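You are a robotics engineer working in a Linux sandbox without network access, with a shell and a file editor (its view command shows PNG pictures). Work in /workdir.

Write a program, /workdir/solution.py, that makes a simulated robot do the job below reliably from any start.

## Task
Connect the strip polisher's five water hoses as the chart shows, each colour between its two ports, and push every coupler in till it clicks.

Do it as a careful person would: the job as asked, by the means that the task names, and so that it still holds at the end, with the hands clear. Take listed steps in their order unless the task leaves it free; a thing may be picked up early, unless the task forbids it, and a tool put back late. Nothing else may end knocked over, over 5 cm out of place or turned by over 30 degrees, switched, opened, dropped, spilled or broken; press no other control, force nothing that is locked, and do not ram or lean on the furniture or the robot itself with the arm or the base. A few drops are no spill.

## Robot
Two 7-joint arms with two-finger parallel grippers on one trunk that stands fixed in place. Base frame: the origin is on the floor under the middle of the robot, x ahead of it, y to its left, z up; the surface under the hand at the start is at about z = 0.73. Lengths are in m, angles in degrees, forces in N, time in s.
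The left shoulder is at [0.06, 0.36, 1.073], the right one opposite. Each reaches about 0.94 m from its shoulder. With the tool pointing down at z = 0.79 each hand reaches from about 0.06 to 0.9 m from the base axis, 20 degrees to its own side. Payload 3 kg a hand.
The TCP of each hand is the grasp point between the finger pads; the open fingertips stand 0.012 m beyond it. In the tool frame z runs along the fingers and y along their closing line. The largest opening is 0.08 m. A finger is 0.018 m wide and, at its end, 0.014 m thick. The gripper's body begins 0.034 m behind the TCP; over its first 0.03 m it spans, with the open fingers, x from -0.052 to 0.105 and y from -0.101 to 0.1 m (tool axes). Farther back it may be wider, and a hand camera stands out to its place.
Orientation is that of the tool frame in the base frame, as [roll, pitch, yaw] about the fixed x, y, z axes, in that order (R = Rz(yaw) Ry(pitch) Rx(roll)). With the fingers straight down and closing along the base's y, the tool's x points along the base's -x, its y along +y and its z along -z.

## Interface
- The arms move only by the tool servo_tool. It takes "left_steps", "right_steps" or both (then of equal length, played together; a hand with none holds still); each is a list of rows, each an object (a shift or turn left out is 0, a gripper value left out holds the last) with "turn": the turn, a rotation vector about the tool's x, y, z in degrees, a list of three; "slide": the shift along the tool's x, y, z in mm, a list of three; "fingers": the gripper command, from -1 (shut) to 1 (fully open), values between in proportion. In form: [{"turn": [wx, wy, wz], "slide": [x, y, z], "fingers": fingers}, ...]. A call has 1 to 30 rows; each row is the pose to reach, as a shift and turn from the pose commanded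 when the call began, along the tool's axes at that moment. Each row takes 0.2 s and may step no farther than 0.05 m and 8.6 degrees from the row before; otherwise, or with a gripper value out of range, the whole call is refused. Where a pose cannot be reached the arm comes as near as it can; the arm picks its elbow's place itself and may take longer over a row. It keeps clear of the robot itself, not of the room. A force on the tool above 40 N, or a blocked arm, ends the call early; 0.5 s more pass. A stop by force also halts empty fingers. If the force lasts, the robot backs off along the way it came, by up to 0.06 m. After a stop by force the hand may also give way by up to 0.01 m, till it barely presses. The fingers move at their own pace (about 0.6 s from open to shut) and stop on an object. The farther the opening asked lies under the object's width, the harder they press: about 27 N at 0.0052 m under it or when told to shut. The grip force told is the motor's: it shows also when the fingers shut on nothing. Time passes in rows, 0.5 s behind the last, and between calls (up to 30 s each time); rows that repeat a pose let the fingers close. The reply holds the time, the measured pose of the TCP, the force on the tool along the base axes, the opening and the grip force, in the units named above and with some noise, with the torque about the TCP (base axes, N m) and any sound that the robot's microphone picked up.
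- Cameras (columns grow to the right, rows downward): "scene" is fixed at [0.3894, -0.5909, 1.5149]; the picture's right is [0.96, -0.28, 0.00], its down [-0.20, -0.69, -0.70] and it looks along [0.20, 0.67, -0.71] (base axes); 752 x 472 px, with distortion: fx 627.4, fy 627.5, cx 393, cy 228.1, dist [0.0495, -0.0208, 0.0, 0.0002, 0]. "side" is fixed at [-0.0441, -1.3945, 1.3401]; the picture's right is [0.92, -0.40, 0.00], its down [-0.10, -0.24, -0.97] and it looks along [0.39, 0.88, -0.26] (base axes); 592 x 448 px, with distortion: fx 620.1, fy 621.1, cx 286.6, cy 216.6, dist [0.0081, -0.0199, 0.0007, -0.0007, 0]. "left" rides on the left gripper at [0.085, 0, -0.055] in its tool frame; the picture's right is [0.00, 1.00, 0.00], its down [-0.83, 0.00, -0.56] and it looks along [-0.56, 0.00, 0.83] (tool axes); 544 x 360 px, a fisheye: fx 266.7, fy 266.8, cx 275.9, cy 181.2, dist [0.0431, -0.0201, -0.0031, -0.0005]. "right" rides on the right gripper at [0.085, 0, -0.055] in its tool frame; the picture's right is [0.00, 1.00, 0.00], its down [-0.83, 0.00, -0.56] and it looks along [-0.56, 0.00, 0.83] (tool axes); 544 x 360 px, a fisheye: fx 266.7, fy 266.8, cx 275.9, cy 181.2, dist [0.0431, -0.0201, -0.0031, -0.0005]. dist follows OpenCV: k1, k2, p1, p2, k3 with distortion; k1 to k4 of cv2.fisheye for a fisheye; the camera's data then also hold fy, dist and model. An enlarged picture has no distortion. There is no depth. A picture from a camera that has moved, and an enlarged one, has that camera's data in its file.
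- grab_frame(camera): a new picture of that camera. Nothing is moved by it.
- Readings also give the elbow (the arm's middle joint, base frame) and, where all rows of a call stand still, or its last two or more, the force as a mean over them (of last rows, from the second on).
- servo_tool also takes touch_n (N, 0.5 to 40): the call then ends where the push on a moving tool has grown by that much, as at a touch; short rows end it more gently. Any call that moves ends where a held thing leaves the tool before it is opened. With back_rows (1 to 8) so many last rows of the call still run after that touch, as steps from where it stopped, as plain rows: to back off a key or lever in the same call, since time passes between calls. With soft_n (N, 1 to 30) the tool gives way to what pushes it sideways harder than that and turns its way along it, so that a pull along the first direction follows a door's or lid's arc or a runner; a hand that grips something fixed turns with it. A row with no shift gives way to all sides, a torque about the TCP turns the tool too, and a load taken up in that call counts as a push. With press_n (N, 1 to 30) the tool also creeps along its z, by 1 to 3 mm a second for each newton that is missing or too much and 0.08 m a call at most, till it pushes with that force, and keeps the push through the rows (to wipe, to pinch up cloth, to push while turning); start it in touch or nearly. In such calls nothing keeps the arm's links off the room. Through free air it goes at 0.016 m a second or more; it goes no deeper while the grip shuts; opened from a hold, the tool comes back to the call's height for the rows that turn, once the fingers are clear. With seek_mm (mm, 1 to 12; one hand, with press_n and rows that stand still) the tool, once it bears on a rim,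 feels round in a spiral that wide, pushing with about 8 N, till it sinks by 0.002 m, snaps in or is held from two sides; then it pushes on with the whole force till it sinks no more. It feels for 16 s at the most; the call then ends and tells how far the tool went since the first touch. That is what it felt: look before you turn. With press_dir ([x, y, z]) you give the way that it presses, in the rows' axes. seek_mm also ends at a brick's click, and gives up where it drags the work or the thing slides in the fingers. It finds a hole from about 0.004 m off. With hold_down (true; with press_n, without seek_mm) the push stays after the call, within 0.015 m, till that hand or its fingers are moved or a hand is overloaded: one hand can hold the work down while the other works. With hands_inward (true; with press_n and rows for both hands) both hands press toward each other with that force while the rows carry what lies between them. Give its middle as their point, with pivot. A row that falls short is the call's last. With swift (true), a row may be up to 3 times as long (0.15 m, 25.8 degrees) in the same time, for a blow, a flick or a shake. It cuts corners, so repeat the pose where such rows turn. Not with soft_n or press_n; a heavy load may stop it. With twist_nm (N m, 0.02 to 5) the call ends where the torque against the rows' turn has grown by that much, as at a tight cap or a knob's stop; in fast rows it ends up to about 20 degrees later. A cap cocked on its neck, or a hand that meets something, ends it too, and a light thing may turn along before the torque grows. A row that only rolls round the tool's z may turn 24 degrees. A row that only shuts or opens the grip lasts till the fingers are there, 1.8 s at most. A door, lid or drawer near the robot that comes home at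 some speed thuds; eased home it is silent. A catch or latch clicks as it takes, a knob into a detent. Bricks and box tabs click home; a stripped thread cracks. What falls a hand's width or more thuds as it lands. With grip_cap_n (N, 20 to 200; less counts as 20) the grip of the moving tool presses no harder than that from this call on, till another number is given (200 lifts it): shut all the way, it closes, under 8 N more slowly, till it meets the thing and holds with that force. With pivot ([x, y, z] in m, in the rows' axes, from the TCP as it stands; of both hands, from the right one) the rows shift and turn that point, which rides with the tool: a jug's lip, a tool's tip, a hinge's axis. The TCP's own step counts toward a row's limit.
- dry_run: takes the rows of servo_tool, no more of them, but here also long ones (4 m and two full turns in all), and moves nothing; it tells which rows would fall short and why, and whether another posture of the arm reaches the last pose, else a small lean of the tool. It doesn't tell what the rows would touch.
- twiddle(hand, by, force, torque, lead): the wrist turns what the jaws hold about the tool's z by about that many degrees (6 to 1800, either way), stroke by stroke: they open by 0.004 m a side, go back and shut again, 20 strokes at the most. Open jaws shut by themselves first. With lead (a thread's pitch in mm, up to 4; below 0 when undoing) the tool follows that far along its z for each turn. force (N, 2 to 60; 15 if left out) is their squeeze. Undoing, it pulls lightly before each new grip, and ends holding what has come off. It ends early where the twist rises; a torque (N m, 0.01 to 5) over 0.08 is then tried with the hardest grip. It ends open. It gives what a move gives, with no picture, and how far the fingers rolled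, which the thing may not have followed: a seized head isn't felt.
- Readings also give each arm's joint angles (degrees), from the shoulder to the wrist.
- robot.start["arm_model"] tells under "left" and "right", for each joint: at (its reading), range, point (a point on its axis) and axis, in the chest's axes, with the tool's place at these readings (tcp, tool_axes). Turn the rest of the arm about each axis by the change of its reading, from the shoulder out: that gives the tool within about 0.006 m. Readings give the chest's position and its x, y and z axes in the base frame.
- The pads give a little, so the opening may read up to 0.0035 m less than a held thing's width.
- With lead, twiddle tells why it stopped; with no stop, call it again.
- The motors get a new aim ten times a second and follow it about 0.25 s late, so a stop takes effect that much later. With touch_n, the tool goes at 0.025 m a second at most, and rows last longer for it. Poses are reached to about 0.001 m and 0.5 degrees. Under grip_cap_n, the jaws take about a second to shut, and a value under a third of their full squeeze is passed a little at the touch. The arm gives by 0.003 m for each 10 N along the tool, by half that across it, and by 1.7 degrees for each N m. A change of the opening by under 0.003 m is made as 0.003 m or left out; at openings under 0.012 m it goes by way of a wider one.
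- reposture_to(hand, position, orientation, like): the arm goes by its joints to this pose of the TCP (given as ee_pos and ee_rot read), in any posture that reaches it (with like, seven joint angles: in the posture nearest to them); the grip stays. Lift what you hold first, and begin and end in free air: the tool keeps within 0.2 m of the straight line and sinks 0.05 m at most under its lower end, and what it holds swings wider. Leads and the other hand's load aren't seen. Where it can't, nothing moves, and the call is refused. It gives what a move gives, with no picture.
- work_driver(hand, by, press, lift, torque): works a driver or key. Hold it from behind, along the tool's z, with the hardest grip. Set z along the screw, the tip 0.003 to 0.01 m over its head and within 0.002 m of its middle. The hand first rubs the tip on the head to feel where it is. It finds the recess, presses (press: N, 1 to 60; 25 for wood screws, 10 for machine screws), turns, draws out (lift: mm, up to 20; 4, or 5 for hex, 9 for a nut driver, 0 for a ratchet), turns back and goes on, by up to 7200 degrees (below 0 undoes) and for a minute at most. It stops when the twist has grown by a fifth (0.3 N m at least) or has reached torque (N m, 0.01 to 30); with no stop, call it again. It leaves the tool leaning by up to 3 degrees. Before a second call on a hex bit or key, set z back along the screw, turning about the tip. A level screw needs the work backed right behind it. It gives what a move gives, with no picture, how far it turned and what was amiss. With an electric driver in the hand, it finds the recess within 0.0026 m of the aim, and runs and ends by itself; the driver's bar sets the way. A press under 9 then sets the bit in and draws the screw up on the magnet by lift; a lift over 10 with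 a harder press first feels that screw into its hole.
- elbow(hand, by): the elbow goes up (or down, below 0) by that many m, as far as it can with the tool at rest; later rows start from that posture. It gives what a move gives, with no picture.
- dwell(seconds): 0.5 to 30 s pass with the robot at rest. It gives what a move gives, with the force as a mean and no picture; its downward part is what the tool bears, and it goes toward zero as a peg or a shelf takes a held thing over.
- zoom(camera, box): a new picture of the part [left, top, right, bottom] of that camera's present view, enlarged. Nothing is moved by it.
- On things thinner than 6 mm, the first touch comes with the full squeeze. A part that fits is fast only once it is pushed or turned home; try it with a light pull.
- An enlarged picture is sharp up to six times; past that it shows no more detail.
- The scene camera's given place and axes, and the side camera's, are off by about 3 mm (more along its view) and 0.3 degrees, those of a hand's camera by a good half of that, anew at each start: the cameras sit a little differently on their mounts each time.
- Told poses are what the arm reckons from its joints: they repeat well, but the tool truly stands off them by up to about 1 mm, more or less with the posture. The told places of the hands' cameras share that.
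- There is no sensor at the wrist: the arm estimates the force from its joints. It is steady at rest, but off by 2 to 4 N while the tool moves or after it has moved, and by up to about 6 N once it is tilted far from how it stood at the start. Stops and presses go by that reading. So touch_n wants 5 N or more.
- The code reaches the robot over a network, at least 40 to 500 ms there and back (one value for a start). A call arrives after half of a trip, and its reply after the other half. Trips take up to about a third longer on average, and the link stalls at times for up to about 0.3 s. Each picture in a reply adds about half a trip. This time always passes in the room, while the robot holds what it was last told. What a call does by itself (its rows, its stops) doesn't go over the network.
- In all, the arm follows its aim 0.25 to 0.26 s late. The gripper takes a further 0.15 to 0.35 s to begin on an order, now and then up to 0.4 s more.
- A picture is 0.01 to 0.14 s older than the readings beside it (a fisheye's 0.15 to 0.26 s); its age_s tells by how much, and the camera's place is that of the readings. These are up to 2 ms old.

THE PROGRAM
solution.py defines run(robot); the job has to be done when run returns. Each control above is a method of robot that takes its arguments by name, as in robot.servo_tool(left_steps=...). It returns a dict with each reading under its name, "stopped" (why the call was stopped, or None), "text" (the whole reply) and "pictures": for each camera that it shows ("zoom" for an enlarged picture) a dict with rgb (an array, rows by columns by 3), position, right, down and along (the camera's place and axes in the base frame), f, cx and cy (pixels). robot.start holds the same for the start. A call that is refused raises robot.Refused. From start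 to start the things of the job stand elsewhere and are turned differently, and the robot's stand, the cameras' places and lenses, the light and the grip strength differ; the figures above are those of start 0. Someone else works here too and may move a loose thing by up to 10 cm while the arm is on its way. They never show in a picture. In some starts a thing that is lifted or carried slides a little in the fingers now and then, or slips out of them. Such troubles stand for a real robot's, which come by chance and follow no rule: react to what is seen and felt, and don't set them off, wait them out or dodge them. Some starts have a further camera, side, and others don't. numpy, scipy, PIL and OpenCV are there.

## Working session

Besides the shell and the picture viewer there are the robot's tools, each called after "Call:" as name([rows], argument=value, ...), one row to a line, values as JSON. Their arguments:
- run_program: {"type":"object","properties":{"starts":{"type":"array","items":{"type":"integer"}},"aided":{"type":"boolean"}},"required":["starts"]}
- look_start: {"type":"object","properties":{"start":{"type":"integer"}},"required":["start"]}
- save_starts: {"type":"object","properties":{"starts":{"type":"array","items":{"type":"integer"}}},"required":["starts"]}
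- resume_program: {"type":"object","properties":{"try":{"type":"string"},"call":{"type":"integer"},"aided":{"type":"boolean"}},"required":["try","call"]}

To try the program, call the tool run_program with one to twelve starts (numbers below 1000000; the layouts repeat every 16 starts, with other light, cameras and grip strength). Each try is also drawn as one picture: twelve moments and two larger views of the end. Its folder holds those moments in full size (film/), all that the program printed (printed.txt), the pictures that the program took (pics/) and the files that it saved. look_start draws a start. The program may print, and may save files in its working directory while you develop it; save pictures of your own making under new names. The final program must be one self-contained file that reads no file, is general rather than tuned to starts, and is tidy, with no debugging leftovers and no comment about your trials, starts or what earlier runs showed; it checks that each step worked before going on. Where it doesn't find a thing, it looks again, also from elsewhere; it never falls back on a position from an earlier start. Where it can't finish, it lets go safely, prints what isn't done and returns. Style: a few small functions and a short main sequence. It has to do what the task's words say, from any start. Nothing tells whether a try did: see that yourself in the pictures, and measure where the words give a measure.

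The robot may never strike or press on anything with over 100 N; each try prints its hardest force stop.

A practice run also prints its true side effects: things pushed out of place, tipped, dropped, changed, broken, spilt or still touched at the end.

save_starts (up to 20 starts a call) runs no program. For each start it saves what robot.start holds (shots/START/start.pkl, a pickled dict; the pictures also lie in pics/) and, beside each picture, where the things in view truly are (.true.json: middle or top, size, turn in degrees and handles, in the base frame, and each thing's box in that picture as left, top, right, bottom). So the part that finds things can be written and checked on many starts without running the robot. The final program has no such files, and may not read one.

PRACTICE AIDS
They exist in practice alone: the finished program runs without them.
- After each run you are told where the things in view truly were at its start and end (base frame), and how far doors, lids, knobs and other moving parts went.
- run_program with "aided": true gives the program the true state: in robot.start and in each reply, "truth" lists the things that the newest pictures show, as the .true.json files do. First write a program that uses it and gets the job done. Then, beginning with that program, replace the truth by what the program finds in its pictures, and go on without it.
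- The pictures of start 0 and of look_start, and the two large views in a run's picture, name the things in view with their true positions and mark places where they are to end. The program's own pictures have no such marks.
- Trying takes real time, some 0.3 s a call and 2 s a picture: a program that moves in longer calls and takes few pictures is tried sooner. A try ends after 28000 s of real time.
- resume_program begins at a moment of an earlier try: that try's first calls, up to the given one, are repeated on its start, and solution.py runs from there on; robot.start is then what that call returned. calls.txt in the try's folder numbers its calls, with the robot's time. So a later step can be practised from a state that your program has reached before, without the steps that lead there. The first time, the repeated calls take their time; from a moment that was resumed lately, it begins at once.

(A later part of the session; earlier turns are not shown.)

View /workdir/tmp/a.png

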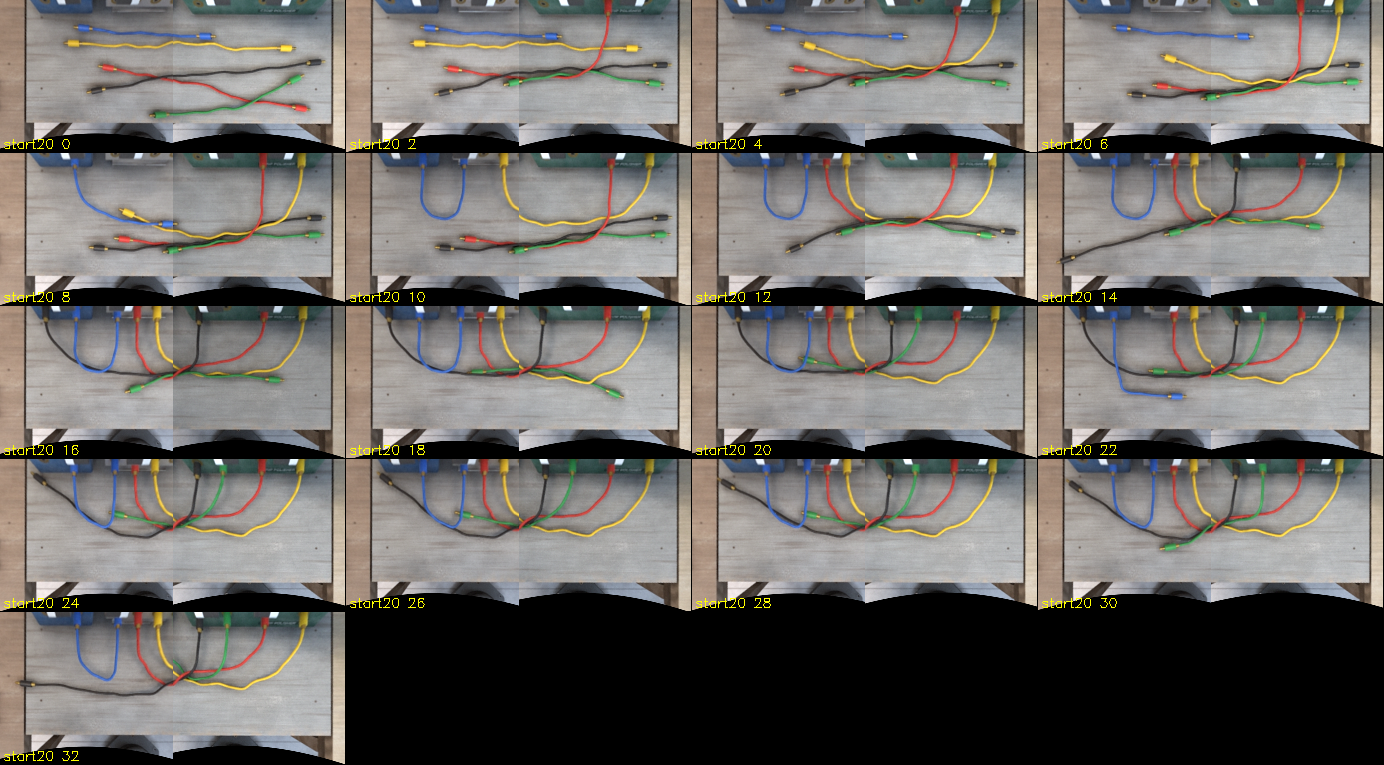

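```bash
cd /workdir && ls && wc -l src/*.py && cat build.sh && cat src/motion.py
```

```text
build.sh
cl.sh
core.py
det.sh
gr.sh
lg.sh
old
pics
runs
shots
solution.py
src
start0
tmp
   56 src/couplers.py
   97 src/dbg.py
   32 src/exp1.py
   22 src/exp2.py
   34 src/exp3.py
   19 src/exp4.py
   11 src/exp5.py
  357 src/job.py
   88 src/motion.py
  102 src/station.py
  131 src/vision.py
  949 total
cd /workdir; cat src/motion.py src/vision.py src/couplers.py src/station.py src/job.py > core.py
if [ "$1" = final ]; then cp core.py solution.py; else cat core.py src/dbg.py > solution.py; fi
python -c "import solution"
from collections import Counter
from itertools import product

import cv2
import numpy as np
from scipy.optimize import least_squares
from scipy.spatial.transform import Rotation

UP = np.array([0.0, 0.0, 1.0])
BENCH = 0.73
HUES = {'red': 0, 'yellow': 45, 'green': 133, 'blue': 222}
COLOURS = [*HUES, 'black']


def level(heading):
    return np.array([np.cos(np.radians(heading)), np.sin(np.radians(heading)), 0.0])


def wrap(angle):
    return (angle + 180) % 360 - 180


def tool_turn(heading, tilt):
    """The camera side faces the heading and the fingers lean that way by the tilt."""
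    return Rotation.from_euler('ZY', [heading + 180, 180 + tilt], degrees=True)


class Arm:
    """One arm, moved by place, heading and tilt. Heading 180 is the untwisted wrist."""

    def __init__(self, robot, side):
        self.robot, self.side = robot, side
        self.out = 1 if side == 'left' else -1
        self.mount, self.grey, self.heard = np.zeros(6), None, ''
        self.read(robot.start, 180)

    def read(self, reply, heading):
        self.heard += ''.join(line for line in reply['text'].split('\n') if line.startswith('heard'))
        self.place = np.array(reply[self.side + '_ee_pos'])
        self.turn = Rotation.from_euler('xyz', reply[self.side + '_ee_rot'], degrees=True)
        self.force = np.array(reply[self.side + '_force'])
        self.opening = reply[self.side + '_opening']
        _, across, along = self.turn.as_matrix().T
        self.heading = heading + wrap(np.degrees(np.arctan2(across[0], -across[1])) - heading)
        self.tilt = np.degrees(np.arctan2(along @ level(self.heading), -along[2]))

    def row(self, stance, lean=(0, 0, 0)):
        """The row that leads to a stance: a place, a heading and a tilt."""
        turn = tool_turn(*stance[3:]) * Rotation.from_rotvec(lean, degrees=True)
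        return {'slide': (self.turn.inv().apply(stance[:3] - self.place) * 1000).tolist(),
                'turn': (self.turn.inv() * turn).as_rotvec(degrees=True).tolist()}

    def spare_reach(self, places, heading, tilt):
        """How much farther the arm could stretch with the tool at these places."""
        wrists = places - 0.207 * tool_turn(heading, tilt).apply([0, 0, 1])
        return 0.785 - np.linalg.norm(wrists - [0.06, 0.36 * self.out, 1.073], axis=-1)

    def move(self, place=None, heading=None, tilt=None, opening=None, step=0.04, hold=0, **options):
        """Goes there in a straight line; tells whether it went without a stop."""
        goal = np.r_[self.place if place is None else place,
                     self.heading if heading is None else heading,
                     self.tilt if tilt is None else tilt]
        while True:
            start = np.r_[self.place, self.heading, self.tilt]
            way = goal - start
            lean = (tool_turn(*start[3:]).inv() * self.turn).as_rotvec(degrees=True)
            count = int(max(np.linalg.norm(way[:3]) / step, (np.hypot(*way[3:]) + np.linalg.norm(lean)) / 8)) + 1
            shares = list(np.arange(1, count + 1) / count)
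            shares = shares[:20] if count > 22 else shares + [1.0] * hold
            fingers = {} if opening is None else {'fingers': opening / 0.04 - 1}
            rows = [{**self.row(start + share * way, (1 - share) * lean), **fingers} for share in shares]
            reply = self.robot.servo_tool(**{self.side + '_steps': rows}, **options)
            self.read(reply, start[3] + shares[-1] * way[3] * (0.5 if reply['stopped'] else 1))
            if reply['stopped'] or shares[-1] == 1 or 'out of reach' in reply['text']:
                return not reply['stopped']

    def rock(self, turn, pivot, **options):
        """Turns the tool about a point and back again; both are given along the base's axes."""
        rows = [{'turn': (share * self.turn.inv().apply(turn)).tolist()} for share in (0.3, 0.6, 1, 1, 1, 0.5, 0)]
        pivot = self.turn.inv().apply(pivot).tolist()
        self.read(self.robot.servo_tool(**{self.side + '_steps': rows}, pivot=pivot, **options), self.heading)

    def straighten(self, place, tilt):
        """Goes through free air to an untwisted posture with the elbow up."""
        orientation = tool_turn(180, tilt).as_euler('xyz', degrees=True).tolist()
        reply = self.robot.reposture_to(hand=self.side, position=list(place), orientation=orientation,
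                                        like=[0, 15, 0, 120, 0, 70, 0])
        self.read(reply, 180)
```

```bash
cd /workdir && cat src/job.py
```

```text
SIDE_TILT, SIDE_OPENING, END_OPENING, HOSE_OPENING = 35, 0.024, 0.036, 0.028
FOOTPRINT = patch(np.linspace(-14, 6, 6), np.linspace(14, 26, 5))
RESTING, CARRY, OVERHEAD = BENCH + 0.008, BENCH + 0.08, BENCH + 0.18
DEPTH, BEHIND, ROUNDS = 0.29, 0.007, 36


def lookout(arm, station):
    return np.array([station.face - 0.135, station.middle + 0.19 * arm.out, BENCH + 0.25])


def survey(arms, station, turn):
    """Looks over the bench with both hands; gives the sheets and the loose couplers' poses by port."""
    sheets, loose = [], {}
    for arm in arms:
        arm.move(lookout(arm, station) + [0, 0.03 * np.sin(2 * turn), 0], 180, 15, SIDE_OPENING, hold=3)
        middle = station.middle + 0.18 * arm.out
        sheets.append(Sheet(View(arm), [station.face - DEPTH - 0.03, middle - 0.27, RESTING],
                            [station.face - 0.005, middle + 0.27, RESTING], 0.001))
    for colour in COLOURS:
        free, poses = station.free(colour), []
        fits = [fit for sheet in sheets if free for fit in find_couplers(sheet, colour)]
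        for pose, score in sorted(fits, key=lambda fit: -fit[1]):
            on_bench = station.face - pose[0] < DEPTH - 0.005
            if score > 0.75 and on_bench and all(np.linalg.norm(pose[:3] - other[:3]) > 0.025 for other in poses):
                poses.append(pose)
        poses = poses[:len(free)]
        leftness = [pose[1] + 0.2 * axis_of(pose)[1] for pose in poses]
        divide = np.mean(leftness if len(poses) == 2 else station.ports[station.pair(colour), 1])
        loose.update({free[0] if left > divide else free[-1]: pose for left, pose in zip(leftness, poses)})
    return sheets, loose


def inspect(arm, colour, pose):
    """Looks closely from two sides; gives the coupler's pose, or None, and whether another hose hangs over it."""
    sheets, middle = [], np.r_[pose[:2], RESTING]
    for side in (1, -1):
        arm.move(np.r_[(middle + 0.045 * side * level(pose[3] % 180 + 90))[:2], OVERHEAD], 180, 10, SIDE_OPENING, hold=3)
        sheets.append(Sheet(View(arm, [176, 45, 376, 245]), middle - [0.07, 0.07, 0], middle + [0.07, 0.07, 0], 0.0005))
    fits = [fit_coupler(sheets, colour, pose + [0, 0, up, flip, 0], [0.004, 0.004, 0.005, 6, 8])
            for up in (-0.012, 0, 0.015) for flip in (0, 180)]
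    pose, score = max(fits, key=lambda fit: fit[1])
    pose[4] *= ramp(abs(pose[2] - RESTING), 0.001, 0.005)
    return (pose if score > 0.9 else None), cover(sheets, colour, pose) > 35


def cover(sheets, colour, pose):
    """How much of another hose hangs in the air where the fingers would come down."""
    room = block(np.linspace(-0.025, 0.008, 12), np.linspace(-0.019, 0.019, 14), np.linspace(0.01, 0.05, 11))
    points = (pose[:3] + room @ [level(pose[3]), level(pose[3] + 90), UP])[None]
    return max((np.minimum(*(sheet.sample(sheet.layers[other], points) for sheet in sheets)) > 0.6).sum()
               for other in COLOURS if other != colour)


def clutter(sheets, places, heading, colours, margin):
    """How much of the hoses lies where the fingers come down beside each of these places."""
    points = places[:, None] + margin * FOOTPRINT @ [level(heading), level(heading + 90)]
    return np.max([sheet.sample(sheet.layers[colour], points) for sheet in sheets for colour in colours], axis=0).mean(-1)


def room_for(station, places, heading):
    return station.clearance(places - BEHIND * level(heading) + 0.008 * UP, heading, SIDE_TILT)


def has_room(arm, station, pose):
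    return room_for(station, pose[:3], pose[3]) > 0.005 and arm.spare_reach(pose[:3], pose[3], SIDE_TILT) > 0


def free_spot(station, sheets, k, pose, tries):
    """The nearest place where the coupler for port k can wait and be taken by its sides, without straining its hose."""
    colour = station.colours[k]
    spots = block(station.face - np.arange(0.08, DEPTH - 0.04, 0.004), pose[1] + np.arange(-0.12, 0.121, 0.004), [RESTING])
    others, way = [other for other in COLOURS if other != colour], spots - pose[:3]
    cost = np.linalg.norm(way, axis=1) + 0.7 * np.maximum(-way @ level(pose[3]), 0)
    cost += 0.25 * sum(clutter(sheets, spots, pose[3], others, margin) for margin in (0.4, 1.0, 1.4))
    aloft = [other for other in others if len(station.anchors(other))]
    cost += 0.25 * sum(clutter(sheets, spots + 0.025 * UP, pose[3], aloft, margin) for margin in (0.4, 1.0, 1.4) if aloft)
    ahead = [j for j in station.plugged | set(ORDER[:ORDER.index(k)]) if station.colours[j] != colour]
    cost += 0.3 * np.max([ramp(station.shade(j, spots), -0.1, 0.1) for j in ahead] + [0 * cost], axis=0)
    limits = [0.022 + 0.005 * min(tries, 4) - room_for(station, spots, pose[3]), abs(spots[:, 1] - station.middle) - 0.38,
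              0.02 + 0.01 * min(tries, 3) - np.linalg.norm(way, axis=1),
              np.linalg.norm(spots - station.ports[station.mate(k)], axis=1) - station.leash(k, pose[:3])]
    cost += 2.5 * np.maximum(station.side_of(k) * (station.ports[k, 1] - spots[:, 1]), 0)
    return spots[np.argmin(cost + 10 * np.maximum(limits, 0).sum(0))]


def find_stretches(sheets, station, colour):
    """Places and headings where the hose lies alone on the bench, with room for the hand."""
    found, others = [np.zeros((0, 4))], [other for other in COLOURS if other != colour]
    core, flanks = patch(np.linspace(-18, 18, 7), (1,)), patch(np.linspace(-12, 12, 5), (8, 11))
    for sheet in sheets:
        layer = sheet.layers[colour]
        places = sheet.points[::2, ::2][layer[::2, ::2] > 0.7]
        places = places[(station.face - places[:, 0] < DEPTH - 0.02) & (abs(places[:, 1] - station.middle) < 0.36)
                        & (abs(places[:, 1] - sheet.eye[1]) < 0.23)]
        for heading in range(90, 270, 10) if len(places) else ():
            inner, outer = (sheet.sample(layer, places[:, None] + part @ [level(heading), level(heading + 90)]).mean(1)
                            for part in (core, flanks))
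            crowd = sum(clutter([sheet], places, turn, others, margin) for turn in (heading, heading + 180) for margin in (0.45, 0.9))
            good = (inner > 0.8) & (outer < 0.1) & (crowd < 0.15)
            good &= station.clearance(places + 0.005 * UP, heading, 0) > 0.004
            for port in station.anchors(colour):
                good &= np.linalg.norm(places - port, axis=1) > 0.16
            found.append(np.c_[places[good], np.full(good.sum(), heading)])
    return np.concatenate(found)


def reach_down(arm, place, heading, tilt, opening, inward):
    """Brings the open fingers to the place along a direction; gives how far short of it they met something."""
    above = place - 0.05 * inward
    if not (arm.move([*above[:2], OVERHEAD], heading, tilt, opening) and arm.move(above, heading, tilt, step=0.025)
            and np.linalg.norm(arm.place - above) < 0.004 and arm.move(place - 0.022 * inward, heading, tilt, step=0.01)):
        return np.inf
    arm.move(place + 0.003 * inward, step=0.002, touch_n=6)
    arm.move(arm.place - 0.0007 * inward)
    return (place - arm.place) @ inward


def carry(arm, place, heading=None, tilt=None):
    """Moves what is held, and stops where its hose snags; tells whether it got there."""
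    return arm.move(place, heading, tilt, touch_n=12) and np.linalg.norm(arm.place - place) < 0.006


def set_down(arm, height):
    arm.move([*arm.place[:2], height - 0.002], step=0.003, touch_n=6)


def let_go(arm, opening):
    arm.move(opening=opening, hold=2)
    arm.move(arm.place - arm.turn.apply([0, 0, 0.025]) + 0.03 * UP, step=0.02)


def holds(arm):
    return 0.0125 < arm.opening < 0.0175


def take_by_sides(arm, pose, heading):
    """Grips the sleeve across; gives how far its axis lies under the grasp point, or None."""
    axis = axis_of(pose)
    upward = np.cross(axis, level(heading + 90))
    short = reach_down(arm, pose[:3] - BEHIND * axis + 0.0075 * upward, heading, SIDE_TILT + pose[4], SIDE_OPENING, -upward)
    if short < 0.0085 and arm.move(opening=0, hold=3) and holds(arm):
        return 0.0075 + short
    let_go(arm, SIDE_OPENING)
    return None


def take_by_ends(arm, station, pose):
    """Pinches the two ends of the sleeve, which needs no room beside it."""
    skew = wrap(2 * (pose[3] - 90)) / 2
    for slip, tilt in product((0, 10, 20), (-10, -20, -27, -32, -37)):
        heading = 180 + skew - np.clip(skew, -slip, slip)
        inward = tool_turn(heading, tilt).apply([0, 0, 1])
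        if station.clearance(pose[:3] - 0.017 * inward, heading, tilt) > 0.006:
            if (reach_down(arm, pose[:3] - 0.0165 * inward, heading, tilt, END_OPENING, inward) < 0.006
                    and arm.move(opening=0, hold=3) and 0.024 < arm.opening < 0.032):
                return True
            let_go(arm, END_OPENING)
            break
    return False


def take_by_hose(arm, place, heading):
    if (reach_down(arm, [*place[:2], BENCH + 0.0125] * np.ones(3), heading, 0, HOSE_OPENING, -UP) < 0.014
            and arm.move(opening=0, hold=3) and 0.003 < arm.opening < 0.01):
        return True
    let_go(arm, HOSE_OPENING)
    return False


def drag(arm, way, lift, heading=None):
    """Moves what is pinched a little above the bench, sets it down and lets go."""
    goal = arm.place + way
    if carry(arm, arm.place + 0.1 * way + lift * UP):
        carry(arm, goal + lift * UP, heading)
    set_down(arm, goal[2])
    let_go(arm, arm.opening + 0.013)


def fetch(arm, station, sheets, k, pose, covered, tries):
    """Moves the coupler for port k to a free spot, by whichever grip takes."""
    spot = free_spot(station, sheets, k, pose, tries)
    if (not covered or tries % 3 == 1) and take_by_ends(arm, station, pose):
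        return drag(arm, spot - pose[:3], 0.012 if covered else 0.025)
    stretches = find_stretches(sheets, station, station.colours[k])
    gaps = np.linalg.norm(stretches[:, :3] - pose[:3] + 0.04 * axis_of(pose), axis=1)
    if len(gaps) and gaps.min() < 0.08 + 0.05 * tries:
        place, heading = stretches[gaps.argmin(), :3], stretches[gaps.argmin(), 3]
        goal = place + spot - pose[:3] - 0.3 * gaps.min() * axis_of(pose)
        goal = np.array([max(goal[0], min(spot[0] - 0.02, place[0]), station.face - DEPTH + 0.05), goal[1], place[2]])
        for port in station.anchors(station.colours[k]):
            goal[:2] = port[:2] + (goal - port)[:2] * min(1, np.linalg.norm(place - port) / np.linalg.norm(goal - port))
        if take_by_hose(arm, place, heading):
            return drag(arm, goal - place, 0.012)
    if has_room(arm, station, pose) and take_by_sides(arm, pose, grip_heading(station, k, pose)):
        drag(arm, spot - pose[:3], 0.008)


def haul(arm, station, k, stretch):
    """Pinches a hose whose free end is hidden or hangs over the edge, and swings that end out onto the open bench."""
    place, side, port = stretch[:3], station.side_of(k), station.ports[station.mate(k)]
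    away = stretch[3] + (180 if level(stretch[3]) @ (place - port) < 0 else 0)
    radius = 0.9 * np.linalg.norm((place - port)[:2])
    out = min(0.22, 0.7 * radius)
    goal = np.r_[station.face - out, port[1] + side * np.sqrt(radius ** 2 - out ** 2), place[2]]
    if take_by_hose(arm, place, stretch[3]):
        turn = np.clip(wrap(180 - 85 * side - away), -85, 85)
        drag(arm, goal - place, 0.08 if station.face - place[0] > 0.23 else 0.015, stretch[3] + turn)


def push_home(arm, aim):
    """Feels the held coupler into the port that lies ahead of the aim and rocks it in; tells whether it clicked."""
    clicks = arm.heard.count('snap')
    arm.move(aim + [-0.018, 0, 0], touch_n=6)
    for seek, pitch in ((8, 5), (12, 8)):
        for turn in (None, [0, -pitch, 0], [0, pitch, 0], [0, 0, 4], [0, 0, -4]):
            if arm.heard.count('snap') == clicks and holds(arm):
                press = {'press_n': 25, 'press_dir': arm.turn.inv().apply([1, 0, 0]).tolist()}
                arm.rock(turn, [0.026, 0, -0.008], **press) if turn else arm.move(seek_mm=seek, **press)
    arm.move(arm.place + np.clip(arm.force * [0.0003, 0.0001, 0.0001], -0.008, 0.001))
    return arm.heard.count('snap') > clicks


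def grip_heading(station, k, pose):
    """The coupler's heading, counted so that the wrist untwists its hose on the way to the port."""
    side = station.side_of(k)
    return 180 - 180 * side + side * ((side * pose[3] + 60) % 360 - 60)


def plug(arm, station, k, pose, spot):
    """Carries a coupler to port k and pushes it home, or else lays it at the spot; tells whether it was lifted."""
    heading, final = grip_heading(station, k, pose), 180 - 180 * station.side_of(k)
    front, sideways = np.array([station.face - 0.125, station.ports[k, 1], CARRY]), np.clip(heading, final - 50, final + 50)
    depth = take_by_sides(arm, pose, heading)
    if depth is None:
        return False
    aim = station.ports[k] + depth * UP
    lifted = carry(arm, np.r_[(arm.place + 0.1 * (front - arm.place))[:2], CARRY - 0.01])
    if lifted and carry(arm, front, sideways, SIDE_TILT) and carry(arm, front + [0.05, 0, 0], final):
        if carry(arm, aim - [0.05, 0, 0], final, SIDE_TILT) and holds(arm) and push_home(arm, aim):
            station.plugged.add(k)
        elif holds(arm):
            arm.move([front[0] + 0.05, *arm.place[1:]], step=0.01)
            carry(arm, front, sideways, SIDE_TILT)
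    if k not in station.plugged and holds(arm):
        carry(arm, spot + 0.045 * UP, heading)
        set_down(arm, spot[2] + 0.008)
    let_go(arm, SIDE_OPENING + 0.002)
    return lifted


def work_on(arm, station, sheets, k, pose, tries, to_plug):
    """Plugs the coupler if it is due and can be taken by its sides, and else moves it to a free spot.
    Tells whether it was found."""
    pose, covered = inspect(arm, station.colours[k], pose)
    if pose is not None and to_plug and has_room(arm, station, pose) and (not covered or tries % 5 == 4):
        if plug(arm, station, k, pose, free_spot(station, sheets, k, pose, tries)):
            return True
        arm.move([*arm.place[:2], OVERHEAD])
        pose, covered = inspect(arm, station.colours[k], pose)
    if pose is not None:
        fetch(arm, station, sheets, k, pose, covered, tries)
    return pose is not None


def arm_near(arms, place):
    return arms[0] if place[1] > 0.05 else arms[1]


def arm_for(arms, station, k):
    """A hose's right end is for the right arm, whose wrist turns that way, unless the port is too far for it."""
    reaches = arms[1].spare_reach(station.ports[k] - [0.015, 0, 0], 0, SIDE_TILT) > 0
    return arms[1] if station.side_of(k) < 0 and reaches else arms[0]


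def take_turn(arms, station, arm, task, *details):
    """Parks the other arm, lets this one do the task and brings it back up."""
    park(arms[arm is arms[0]])
    outcome = task(arm, station, *details)
    arm.move([*arm.place[:2], OVERHEAD])
    arm.move([station.face - 0.17, arm.place[1], OVERHEAD + 0.02], np.clip(arm.heading, 90, 270))
    arm.straighten(lookout(arm, station), 15)
    return outcome


def seated(arms, station):
    """Looks down on the plugged couplers; gives those that sit home."""
    scores = {}
    for arm, idle in (arms, arms[::-1]):
        park(idle)
        while (ports := [k for k in sorted(station.plugged - set(scores)) if arm.out < 0 or k < 7]):
            ports = [k for k in ports if station.ports[ports[0], 1] - station.ports[k, 1] < 0.12]
            middle = station.ports[ports].mean(0)
            arm.move([station.face - 0.01, middle[1], OVERHEAD + 0.02], 180, 10, SIDE_OPENING, hold=3)
            sheet = Sheet(View(arm, [166, 30, 386, 250]), middle - [0.08, 0.09, 0], middle + [0.02, 0.09, 0], 0.0005)
            for k in ports:
                poses = np.array([[*(station.ports[k] - [back, 0, 0]), 0, 0] for back in np.arange(0.011, 0.03, 0.0005)])
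                scores[k] = likeness(sheet, station.colours[k], poses).max()
        arm.move([station.face - 0.12, arm.place[1], OVERHEAD + 0.05])
    return {k for k, score in scores.items() if score > 0.45}


def next_step(arms, station, turn, tries):
    """Looks over the bench and does one thing toward the next port: clears its way, frees its coupler or plugs it."""
    sheets, loose = survey(arms, station, turn)
    due = [k for k in ORDER if k not in station.plugged and (k in loose or station.mate(k) in station.plugged)]
    if not due:
        return
    k = min(due, key=lambda k: ORDER.index(k) + 1.5 * max(tries[k] - 3, 0))
    in_way = [j for j, pose in loose.items() if station.colours[j] != station.colours[k] and tries[k, j] < 2
              and ORDER.index(j) > ORDER.index(k) and station.shade(k, pose[:3]) > 0]
    if in_way and k in loose:
        j = min(in_way, key=lambda j: loose[j][0])
        take_turn(arms, station, arm_near(arms, loose[j]), work_on, sheets, j, loose[j], tries[k, j], False)
        tries[k, j] += 1
        return
    tries[k] += 1
    if k in loose:
        pose, plugger = loose[k], arm_for(arms, station, k)
        arm = plugger if plugger.spare_reach(pose[:3], pose[3], SIDE_TILT) > 0 else arm_near(arms, pose)
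        if take_turn(arms, station, arm, work_on, sheets, k, pose, tries[k] - 1, arm is plugger):
            return
    tries[k, 'unseen'] += 1
    if tries[k, 'unseen'] % 2 == 0 and station.mate(k) in station.plugged:
        stretches = find_stretches(sheets, station, station.colours[k])
        if len(stretches):
            stretch = max(stretches, key=lambda stretch: np.linalg.norm(stretch[:3] - station.ports[station.mate(k)]))
            take_turn(arms, station, arm_near(arms, stretch), haul, k, stretch)


def connect(arms, station):
    """Works till all couplers are seen to sit home, and looks at them again whenever one is heard to pop out."""
    tries, pops = Counter(), 0
    for turn in range(ROUNDS):
        next_step(arms, station, turn, tries)
        heard = sum(arm.heard.count('pop') for arm in arms)
        if len(station.plugged) == len(station.ports) or heard > pops:
            station.plugged, pops = seated(arms, station), heard
        if len(station.plugged) == len(station.ports):
            return


def run(robot):
    arms = [Arm(robot, 'left'), Arm(robot, 'right')]
    ports = find_ports(arms)
    colours = None if ports is None else find_chart(arms[0], ports)
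    if colours is None:
        print('Not done: could not make out the ports or the chart; no hose is connected.')
        return
    station = Station(ports, colours)
    connect(arms, station)
    for arm in arms:
        park(arm)
    for k, colour in enumerate(colours):
        if k not in station.plugged:
            print(f'Not done: {colour}, port {k}.')
```

```bash
cd /workdir && cat src/vision.py src/couplers.py src/station.py
```

```text
def ramp(value, low, high):
    return np.clip((value - low) / (high - low), 0, 1)


class View:
    """A picture from a hand's camera, with the mount error of that camera taken out."""

    def __init__(self, arm, box=None):
        if box is None:
            self.data = arm.robot.grab_frame(camera=arm.side)['pictures'][arm.side]
        else:
            self.data = arm.robot.zoom(camera=arm.side, box=box)['pictures']['zoom']
        self.side = arm.side
        self.correct(arm.mount)
        if arm.grey is None:
            arm.grey = self.bench_grey()
        self.grey = arm.grey

    def correct(self, mount):
        axes = np.array([self.data[name] for name in ('right', 'down', 'along')])
        self.eye = np.array(self.data['position']) + mount[:3] @ axes
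        self.axes = Rotation.from_rotvec(mount[3:]).as_matrix() @ axes

    def pixels(self, points):
        data, local = self.data, (points - self.eye) @ self.axes.T
        if data.get('model') == 'fisheye':
            radius = np.hypot(local[..., 0], local[..., 1]) + 1e-9
            angle = np.arctan2(radius, local[..., 2])
            scale = angle * np.polyval([*data['dist'][::-1], 1], angle ** 2) / radius
        else:
            scale = 1 / np.maximum(local[..., 2], 1e-3)
        return local[..., :2] * scale[..., None] * [data['f'], data.get('fy', data['f'])] + [data['cx'], data['cy']]

    def colours(self, points):
        pixels = self.pixels(points).astype(np.float32)
        return cv2.remap(self.data['rgb'].astype(np.float32), pixels, None, cv2.INTER_LINEAR)

    def bench_grey(self):
        x, y = np.meshgrid(np.linspace(0.5, 0.65, 40), np.linspace(-0.1, 0.4, 80))
        seen = self.colours(np.dstack([x, y, x * 0 + BENCH])).reshape(-1, 3)
        return np.median(seen[seen.sum(1) > 0], axis=0)


class Sheet:
    """A view laid flat on a plane square to one base axis, as a layer from 0 to 1 for each colour."""

    def __init__(self, view, low, high, grain):
        self.eye, self.low, self.grain = view.eye, np.array(low, float), grain
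        self.normal = int(np.argmin(np.subtract(high, low)))
        self.spans = [axis for axis in range(3) if axis != self.normal]
        ticks = [np.arange(a, b + grain / 2, grain) for a, b in zip(low, high)]
        self.points = np.stack(np.meshgrid(*ticks, indexing='ij'), -1).squeeze(self.normal)
        rgb = view.colours(self.points) / view.grey
        self.rgb = rgb
        light = self.light = rgb.mean(2)
        self.seen = light > 0.05
        tint = self.tint = rgb @ np.exp(2j * np.pi * np.arange(3) / 3) / (3 * light + 0.03)
        hue, strength = np.angle(tint, deg=True), np.abs(tint)
        self.layers = {name: ramp(strength, 0.07, 0.19) * ramp(np.abs(wrap(hue - HUES[name])), 26, 16) for name in HUES}
        ground = cv2.medianBlur(np.clip(light * 100, 5, 255).astype(np.uint8), 2 * int(0.025 / grain) + 1) / 100
        self.layers['black'] = ramp(light / ground, 0.8, 0.6) * ramp(strength, 0.12, 0.07) * self.seen
        self.layers = {name: cv2.GaussianBlur(layer.astype(np.float32), (0, 0), 0.0007 / grain)
                       for name, layer in self.layers.items()}

    def place(self, row, column):
        place = self.low.copy()
        place[self.spans] += np.array([row, column]) * self.grain
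        return place

    def sample(self, layer, points):
        """The layer's values where the camera sees these points, given as rows of points."""
        rays = points - self.eye
        hits = self.eye + rays * ((self.low - self.eye)[self.normal] / rays[..., [self.normal]])
        cells = ((hits - self.low) / self.grain)[..., self.spans[::-1]]
        return cv2.remap(layer, cells.astype(np.float32), None, cv2.INTER_LINEAR)


def find_rings(view, face):
    """Where the brass rings of the ports appear on the plane x = face."""
    sheet = Sheet(view, [face, -0.5, BENCH - 0.04], [face, 0.8, BENCH + 0.15], 0.0005)
    brass = cv2.GaussianBlur((sheet.tint * np.exp(-0.5j)).real, (0, 0), 1.5) > 0.06
    rings = []
    for outline in cv2.findContours(brass.astype(np.uint8), cv2.RETR_EXTERNAL, cv2.CHAIN_APPROX_NONE)[0]:
        radius, moments = cv2.minEnclosingCircle(outline)[1], cv2.moments(outline)
        if 0.006 < radius * sheet.grain < 0.02 and moments['m00'] > 0.85 * np.pi * radius ** 2:
            row, column = moments['m01'] / moments['m00'], moments['m10'] / moments['m00']
            middle = round(row), round(column)
            if sheet.light[middle] < 0.8 * sheet.light[middle[0], middle[1] + round(0.7 * radius)]:
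                rings.append(sheet.place(row, column))
    return rings


def at_port_height(view, ring):
    return view.eye + (ring - view.eye) * (BENCH + 0.05 - view.eye[2]) / (ring[2] - view.eye[2])


def adjust_ports(sightings, sides):
    """Fits the ports' places and both cameras' mount errors to (view, ring) pairs; ports from left to right."""
    rough = np.array([at_port_height(view, ring) for view, ring in sightings])
    order = [i for i in np.argsort(-rough[:, 1]) if abs(rough[i, 0] - np.median(rough[:, 0])) < 0.03]
    groups = [g for g in np.split(order, np.flatnonzero(np.diff(rough[order, 1]) < -0.02) + 1) if len(g) > 1]
    seen = [(k, sightings[i][0], sightings[i][0].pixels(sightings[i][1])) for k, g in enumerate(groups) for i in g]

    def misfit(values):
        mounts, ports = dict(zip(sides, values[:12].reshape(2, 6))), values[12:].reshape(-1, 3)
        for view in {view for _, view, _ in seen}:
            view.correct(mounts[view.side])
        errors = [(view.pixels(ports[k]) - pixel) / view.data['f'] / 0.0015 for k, view, pixel in seen]
        off_row = (ports - np.median(ports, axis=0))[:, ::2]
        return np.r_[np.ravel(errors), np.tanh(off_row / 0.003).ravel() * 8, values[:12] / np.tile(np.repeat([0.0015, 0.002], 3), 2)]

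    guess = np.r_[np.zeros(12), np.ravel([rough[g].mean(0) for g in groups])]
    fit = least_squares(misfit, guess, x_scale=0.001, loss='soft_l1')
    return fit.x[12:].reshape(-1, 3), fit.x[:12].reshape(2, 6)


def read_chart(view, face):
    """The colours of the chart's lines where they leave the port marks, from left to right."""
    sheet = Sheet(view, [face + 0.2, -0.3, BENCH + 0.17], [face + 0.2, 0.6, BENCH + 0.45], 0.001)
    names = np.array(COLOURS + [''])
    labels = np.argmax([sheet.layers[name] for name in COLOURS] + [sheet.light * 0 + 0.5], axis=0)
    readings = []
    for row in labels[::-1].T:
        runs = [run for run in np.split(row, np.flatnonzero(np.diff(row)) + 1) if 3 <= len(run) <= 14]
        colours = [str(names[run[0]]) for run in runs if names[run[0]]]
        if sorted(colours) == sorted(COLOURS * 2):
            readings.append(tuple(colours))
    best = max(readings, key=readings.count, default=None)
    return best if readings.count(best) >= 5 else None


def patch(along, across):
    return np.array([(a, side * b) for a in along for b in across for side in (1, -1)]) / 1000


# A coupler's outline in mm from the middle of its sleeve: (points, brass or own colour, weight).
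OUTLINE = [(patch(np.linspace(-12.5, 12.5, 7), (3, 6.5)), False, 1.0),
           (patch(np.linspace(-12, 12, 5), (9.5,)), False, -0.5),
           (patch((-15.5, 15.5), (6.5,)), False, -0.2),
           (patch((-25, -29, -33), (0,)), False, 0.1),
           (patch((32, 36, 40), (0,)), False, -0.15),
           (patch((16, 19, 22, 25), (2,)), True, 0.25),
           (patch((-16, -18, -20), (3,)), True, 0.2),
           (np.r_[patch((18, 23), (5.5,)), patch((29,), (1,))], True, -0.15)]
SPOTS = np.concatenate([points for points, _, _ in OUTLINE])
OWN, BRASS = (np.concatenate([np.full(len(points), weight / len(points) * (brass == kind))
                              for points, brass, weight in OUTLINE]) for kind in (False, True))


def axis_of(pose):
    """A coupler's pose is the middle of its sleeve, its heading and its pitch."""
    heading, pitch = np.radians(pose[..., 3]), np.radians(pose[..., 4])
    return np.stack([np.cos(heading) * np.cos(pitch), np.sin(heading) * np.cos(pitch), np.sin(pitch)], -1)


def likeness(sheet, colour, poses):
    axis = axis_of(poses)
    side = np.cross(axis, poses[:, :3] - sheet.eye)
    side /= np.linalg.norm(side, axis=1, keepdims=True)
    points = poses[:, None, :3] + SPOTS[:, :1] * axis[:, None] + SPOTS[:, 1:] * side[:, None]
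    return sheet.sample(sheet.layers[colour], points) @ OWN + sheet.sample(sheet.layers['yellow'], points) @ BRASS


def fit_coupler(sheets, colour, pose, spread):
    """The pose near the given one that best fits the coupler's outline in all sheets, and how well."""
    chance, spread = np.random.default_rng(0), np.array(spread, float)
    for _ in range(14):
        poses = pose + chance.normal(size=(300, 5)) * spread
        scores = np.mean([likeness(sheet, colour, poses) for sheet in sheets], axis=0)
        best = poses[np.argsort(-scores)[:15]]
        pose, spread = best.mean(0), np.minimum(0.5 * spread + 0.7 * best.std(0), spread)
    return pose, scores.max()


def find_couplers(sheet, colour):
    """Poses of couplers that lie on the bench, each with its likeness."""
    blurred = cv2.GaussianBlur(sheet.layers[colour], (0, 0), 0.006 / sheet.grain)
    peaks = (blurred > 0.5) & (blurred == cv2.dilate(blurred, np.ones((15, 15))))
    found = []
    for cell in np.argwhere(peaks):
        poses = np.array([[*sheet.place(*cell), heading, 0] for heading in range(0, 360, 6)])
        start = poses[np.argmax(likeness(sheet, colour, poses))]
        found.append(max((fit_coupler([sheet], colour, start + [0, 0, 0, flip, 0], [0.004, 0.004, 0, 8, 0])
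                          for flip in (0, 180)), key=lambda fit: fit[1]))
    return found


def block(xs, ys, zs):
    return np.array(np.meshgrid(xs, ys, zs)).reshape(3, -1).T


# The hand in its tool frame: body, back block and camera.
HAND = np.concatenate([block([-0.016, 0.016], np.linspace(-0.101, 0.101, 15), [-0.034]),
                       block([-0.024, 0.024], [-0.101, 0.101], [-0.09]),
                       block([-0.052, -0.03], [-0.018, 0, 0.018], [-0.043, -0.083]),
                       block([0.093], [-0.012, 0.012], [-0.047]), block([0.112], [-0.012, 0.012], [-0.071])])

# The order of the ports: the hoses that end up lowest come first.
ORDER = (8, 9, 1, 2, 4, 3, 6, 0, 7, 5)


class Station:
    """The row of ports, from left to right, with the colour that each takes and those that are plugged."""

    def __init__(self, ports, colours):
        self.ports, self.colours, self.plugged = ports, colours, set()
        self.face, self.middle = np.median(ports[:, 0]), (ports[0, 1] + ports[-1, 1]) / 2

    def pair(self, colour):
        return [k for k, wanted in enumerate(self.colours) if wanted == colour]

    def free(self, colour):
        return [k for k in self.pair(colour) if k not in self.plugged]

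    def mate(self, k):
        return sum(self.pair(self.colours[k])) - k

    def anchors(self, colour):
        return self.ports[[k for k in self.pair(colour) if k in self.plugged]]

    def leash(self, k, place):
        """How far from its plugged end the hose for port k may be drawn by a point that now lies at the place."""
        port = self.ports[self.mate(k)]
        if self.mate(k) not in self.plugged:
            return np.inf
        return max(np.linalg.norm(place - port) + 0.005, np.linalg.norm(self.ports[k] - port) + 0.08)

    def side_of(self, k):
        """1 for the left port of its hose, -1 for the right one."""
        return 1 if k == self.pair(self.colours[k])[0] else -1

    def shade(self, k, places):
        """Above 0 at places that the hose from port k hangs over or fences in."""
        near, far = self.ports[[k, self.mate(k)], 1]
        if self.mate(k) not in self.plugged and ORDER.index(self.mate(k)) > ORDER.index(k):
            far = np.clip(far, near - 0.08, near + 0.08)
        aside, out = places[..., 1] - (near + far) / 2, self.face - places[..., 0]
        loop = 1 - ((aside / (abs(near - far) / 2 + 0.04)) ** 4 + (out / 0.19) ** 4) ** 0.25
        return np.maximum(loop, np.minimum(1 - out / 0.07, 1 - abs(places[..., 1] - near) / 0.12))

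    def clearance(self, places, heading, tilt):
        """How far the hand at each of these places stays from the housings and the plugged couplers."""
        x, y, z = np.moveaxis(np.array(places)[..., None, :] + tool_turn(heading, tilt).apply(HAND), -1, 0)
        gaps = np.maximum(self.face - x, z - BENCH - 0.13)
        for port in self.ports[list(self.plugged)]:
            gaps = np.minimum(gaps, np.max([self.face - 0.045 - x, abs(y - port[1]) - 0.008, z - port[2] - 0.008], axis=0))
        return gaps.min(-1)


def park(arm):
    arm.straighten([0.38, 0.08 + 0.53 * arm.out, BENCH + 0.3], 0)


def find_ports(arms):
    """Looks at the ports from afar, then from three sides with each hand, which also calibrates its camera."""
    left, views = arms[0], []
    park(arms[1])
    for aside in (0, 0.05, -0.05, 0.1, -0.1):
        left.move([0.52, 0.15 + aside, BENCH + 0.29], 180, -15, hold=3)
        views += [View(left, [50, 60, 290, 300]), View(left, [260, 60, 500, 300])]
        rough = np.array([at_port_height(view, ring) for view in views for ring in find_rings(view, 0.73)])
        if len(rough) < 4:
            continue
        face, middle = np.median(rough[:, 0]), (rough[:, 1].min() + rough[:, 1].max() + aside) / 2
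        for arm in arms:
            for back, out, up, turn, tilt in ((0.15, 0.08, 0.19, 25, -20), (0.15, 0.26, 0.19, -25, -20), (0.09, 0.18, 0.22, 0, 10)):
                arm.move([face - back, middle + out * arm.out, BENCH + up], 180 + turn * arm.out, tilt, hold=3)
                views.append(View(arm, [120, 20, 430, 300]))
            park(arm)
        ports, mounts = adjust_ports([(view, ring) for view in views for ring in find_rings(view, face)],
                                     [arm.side for arm in arms])
        ports = ports[abs(ports[:, 0] - np.median(ports[:, 0])) < 0.005]
        if len(ports) == 2 * len(COLOURS):
            for arm, mount in zip(arms, mounts):
                arm.mount = mount
            return ports
    return None


def find_chart(arm, ports):
    face, middle = np.median(ports[:, 0]), (ports[0, 1] + ports[-1, 1]) / 2
    for back, aside, up in ((0.16, 0, 0.42), (0.2, 0.04, 0.4), (0.13, -0.04, 0.44), (0.22, 0, 0.36)):
        arm.move([face - back, middle + aside, BENCH + up], 180, -32, hold=3)
        colours = read_chart(View(arm, [130, 75, 420, 355]), face)
        if colours:
            return colours
    return None
```

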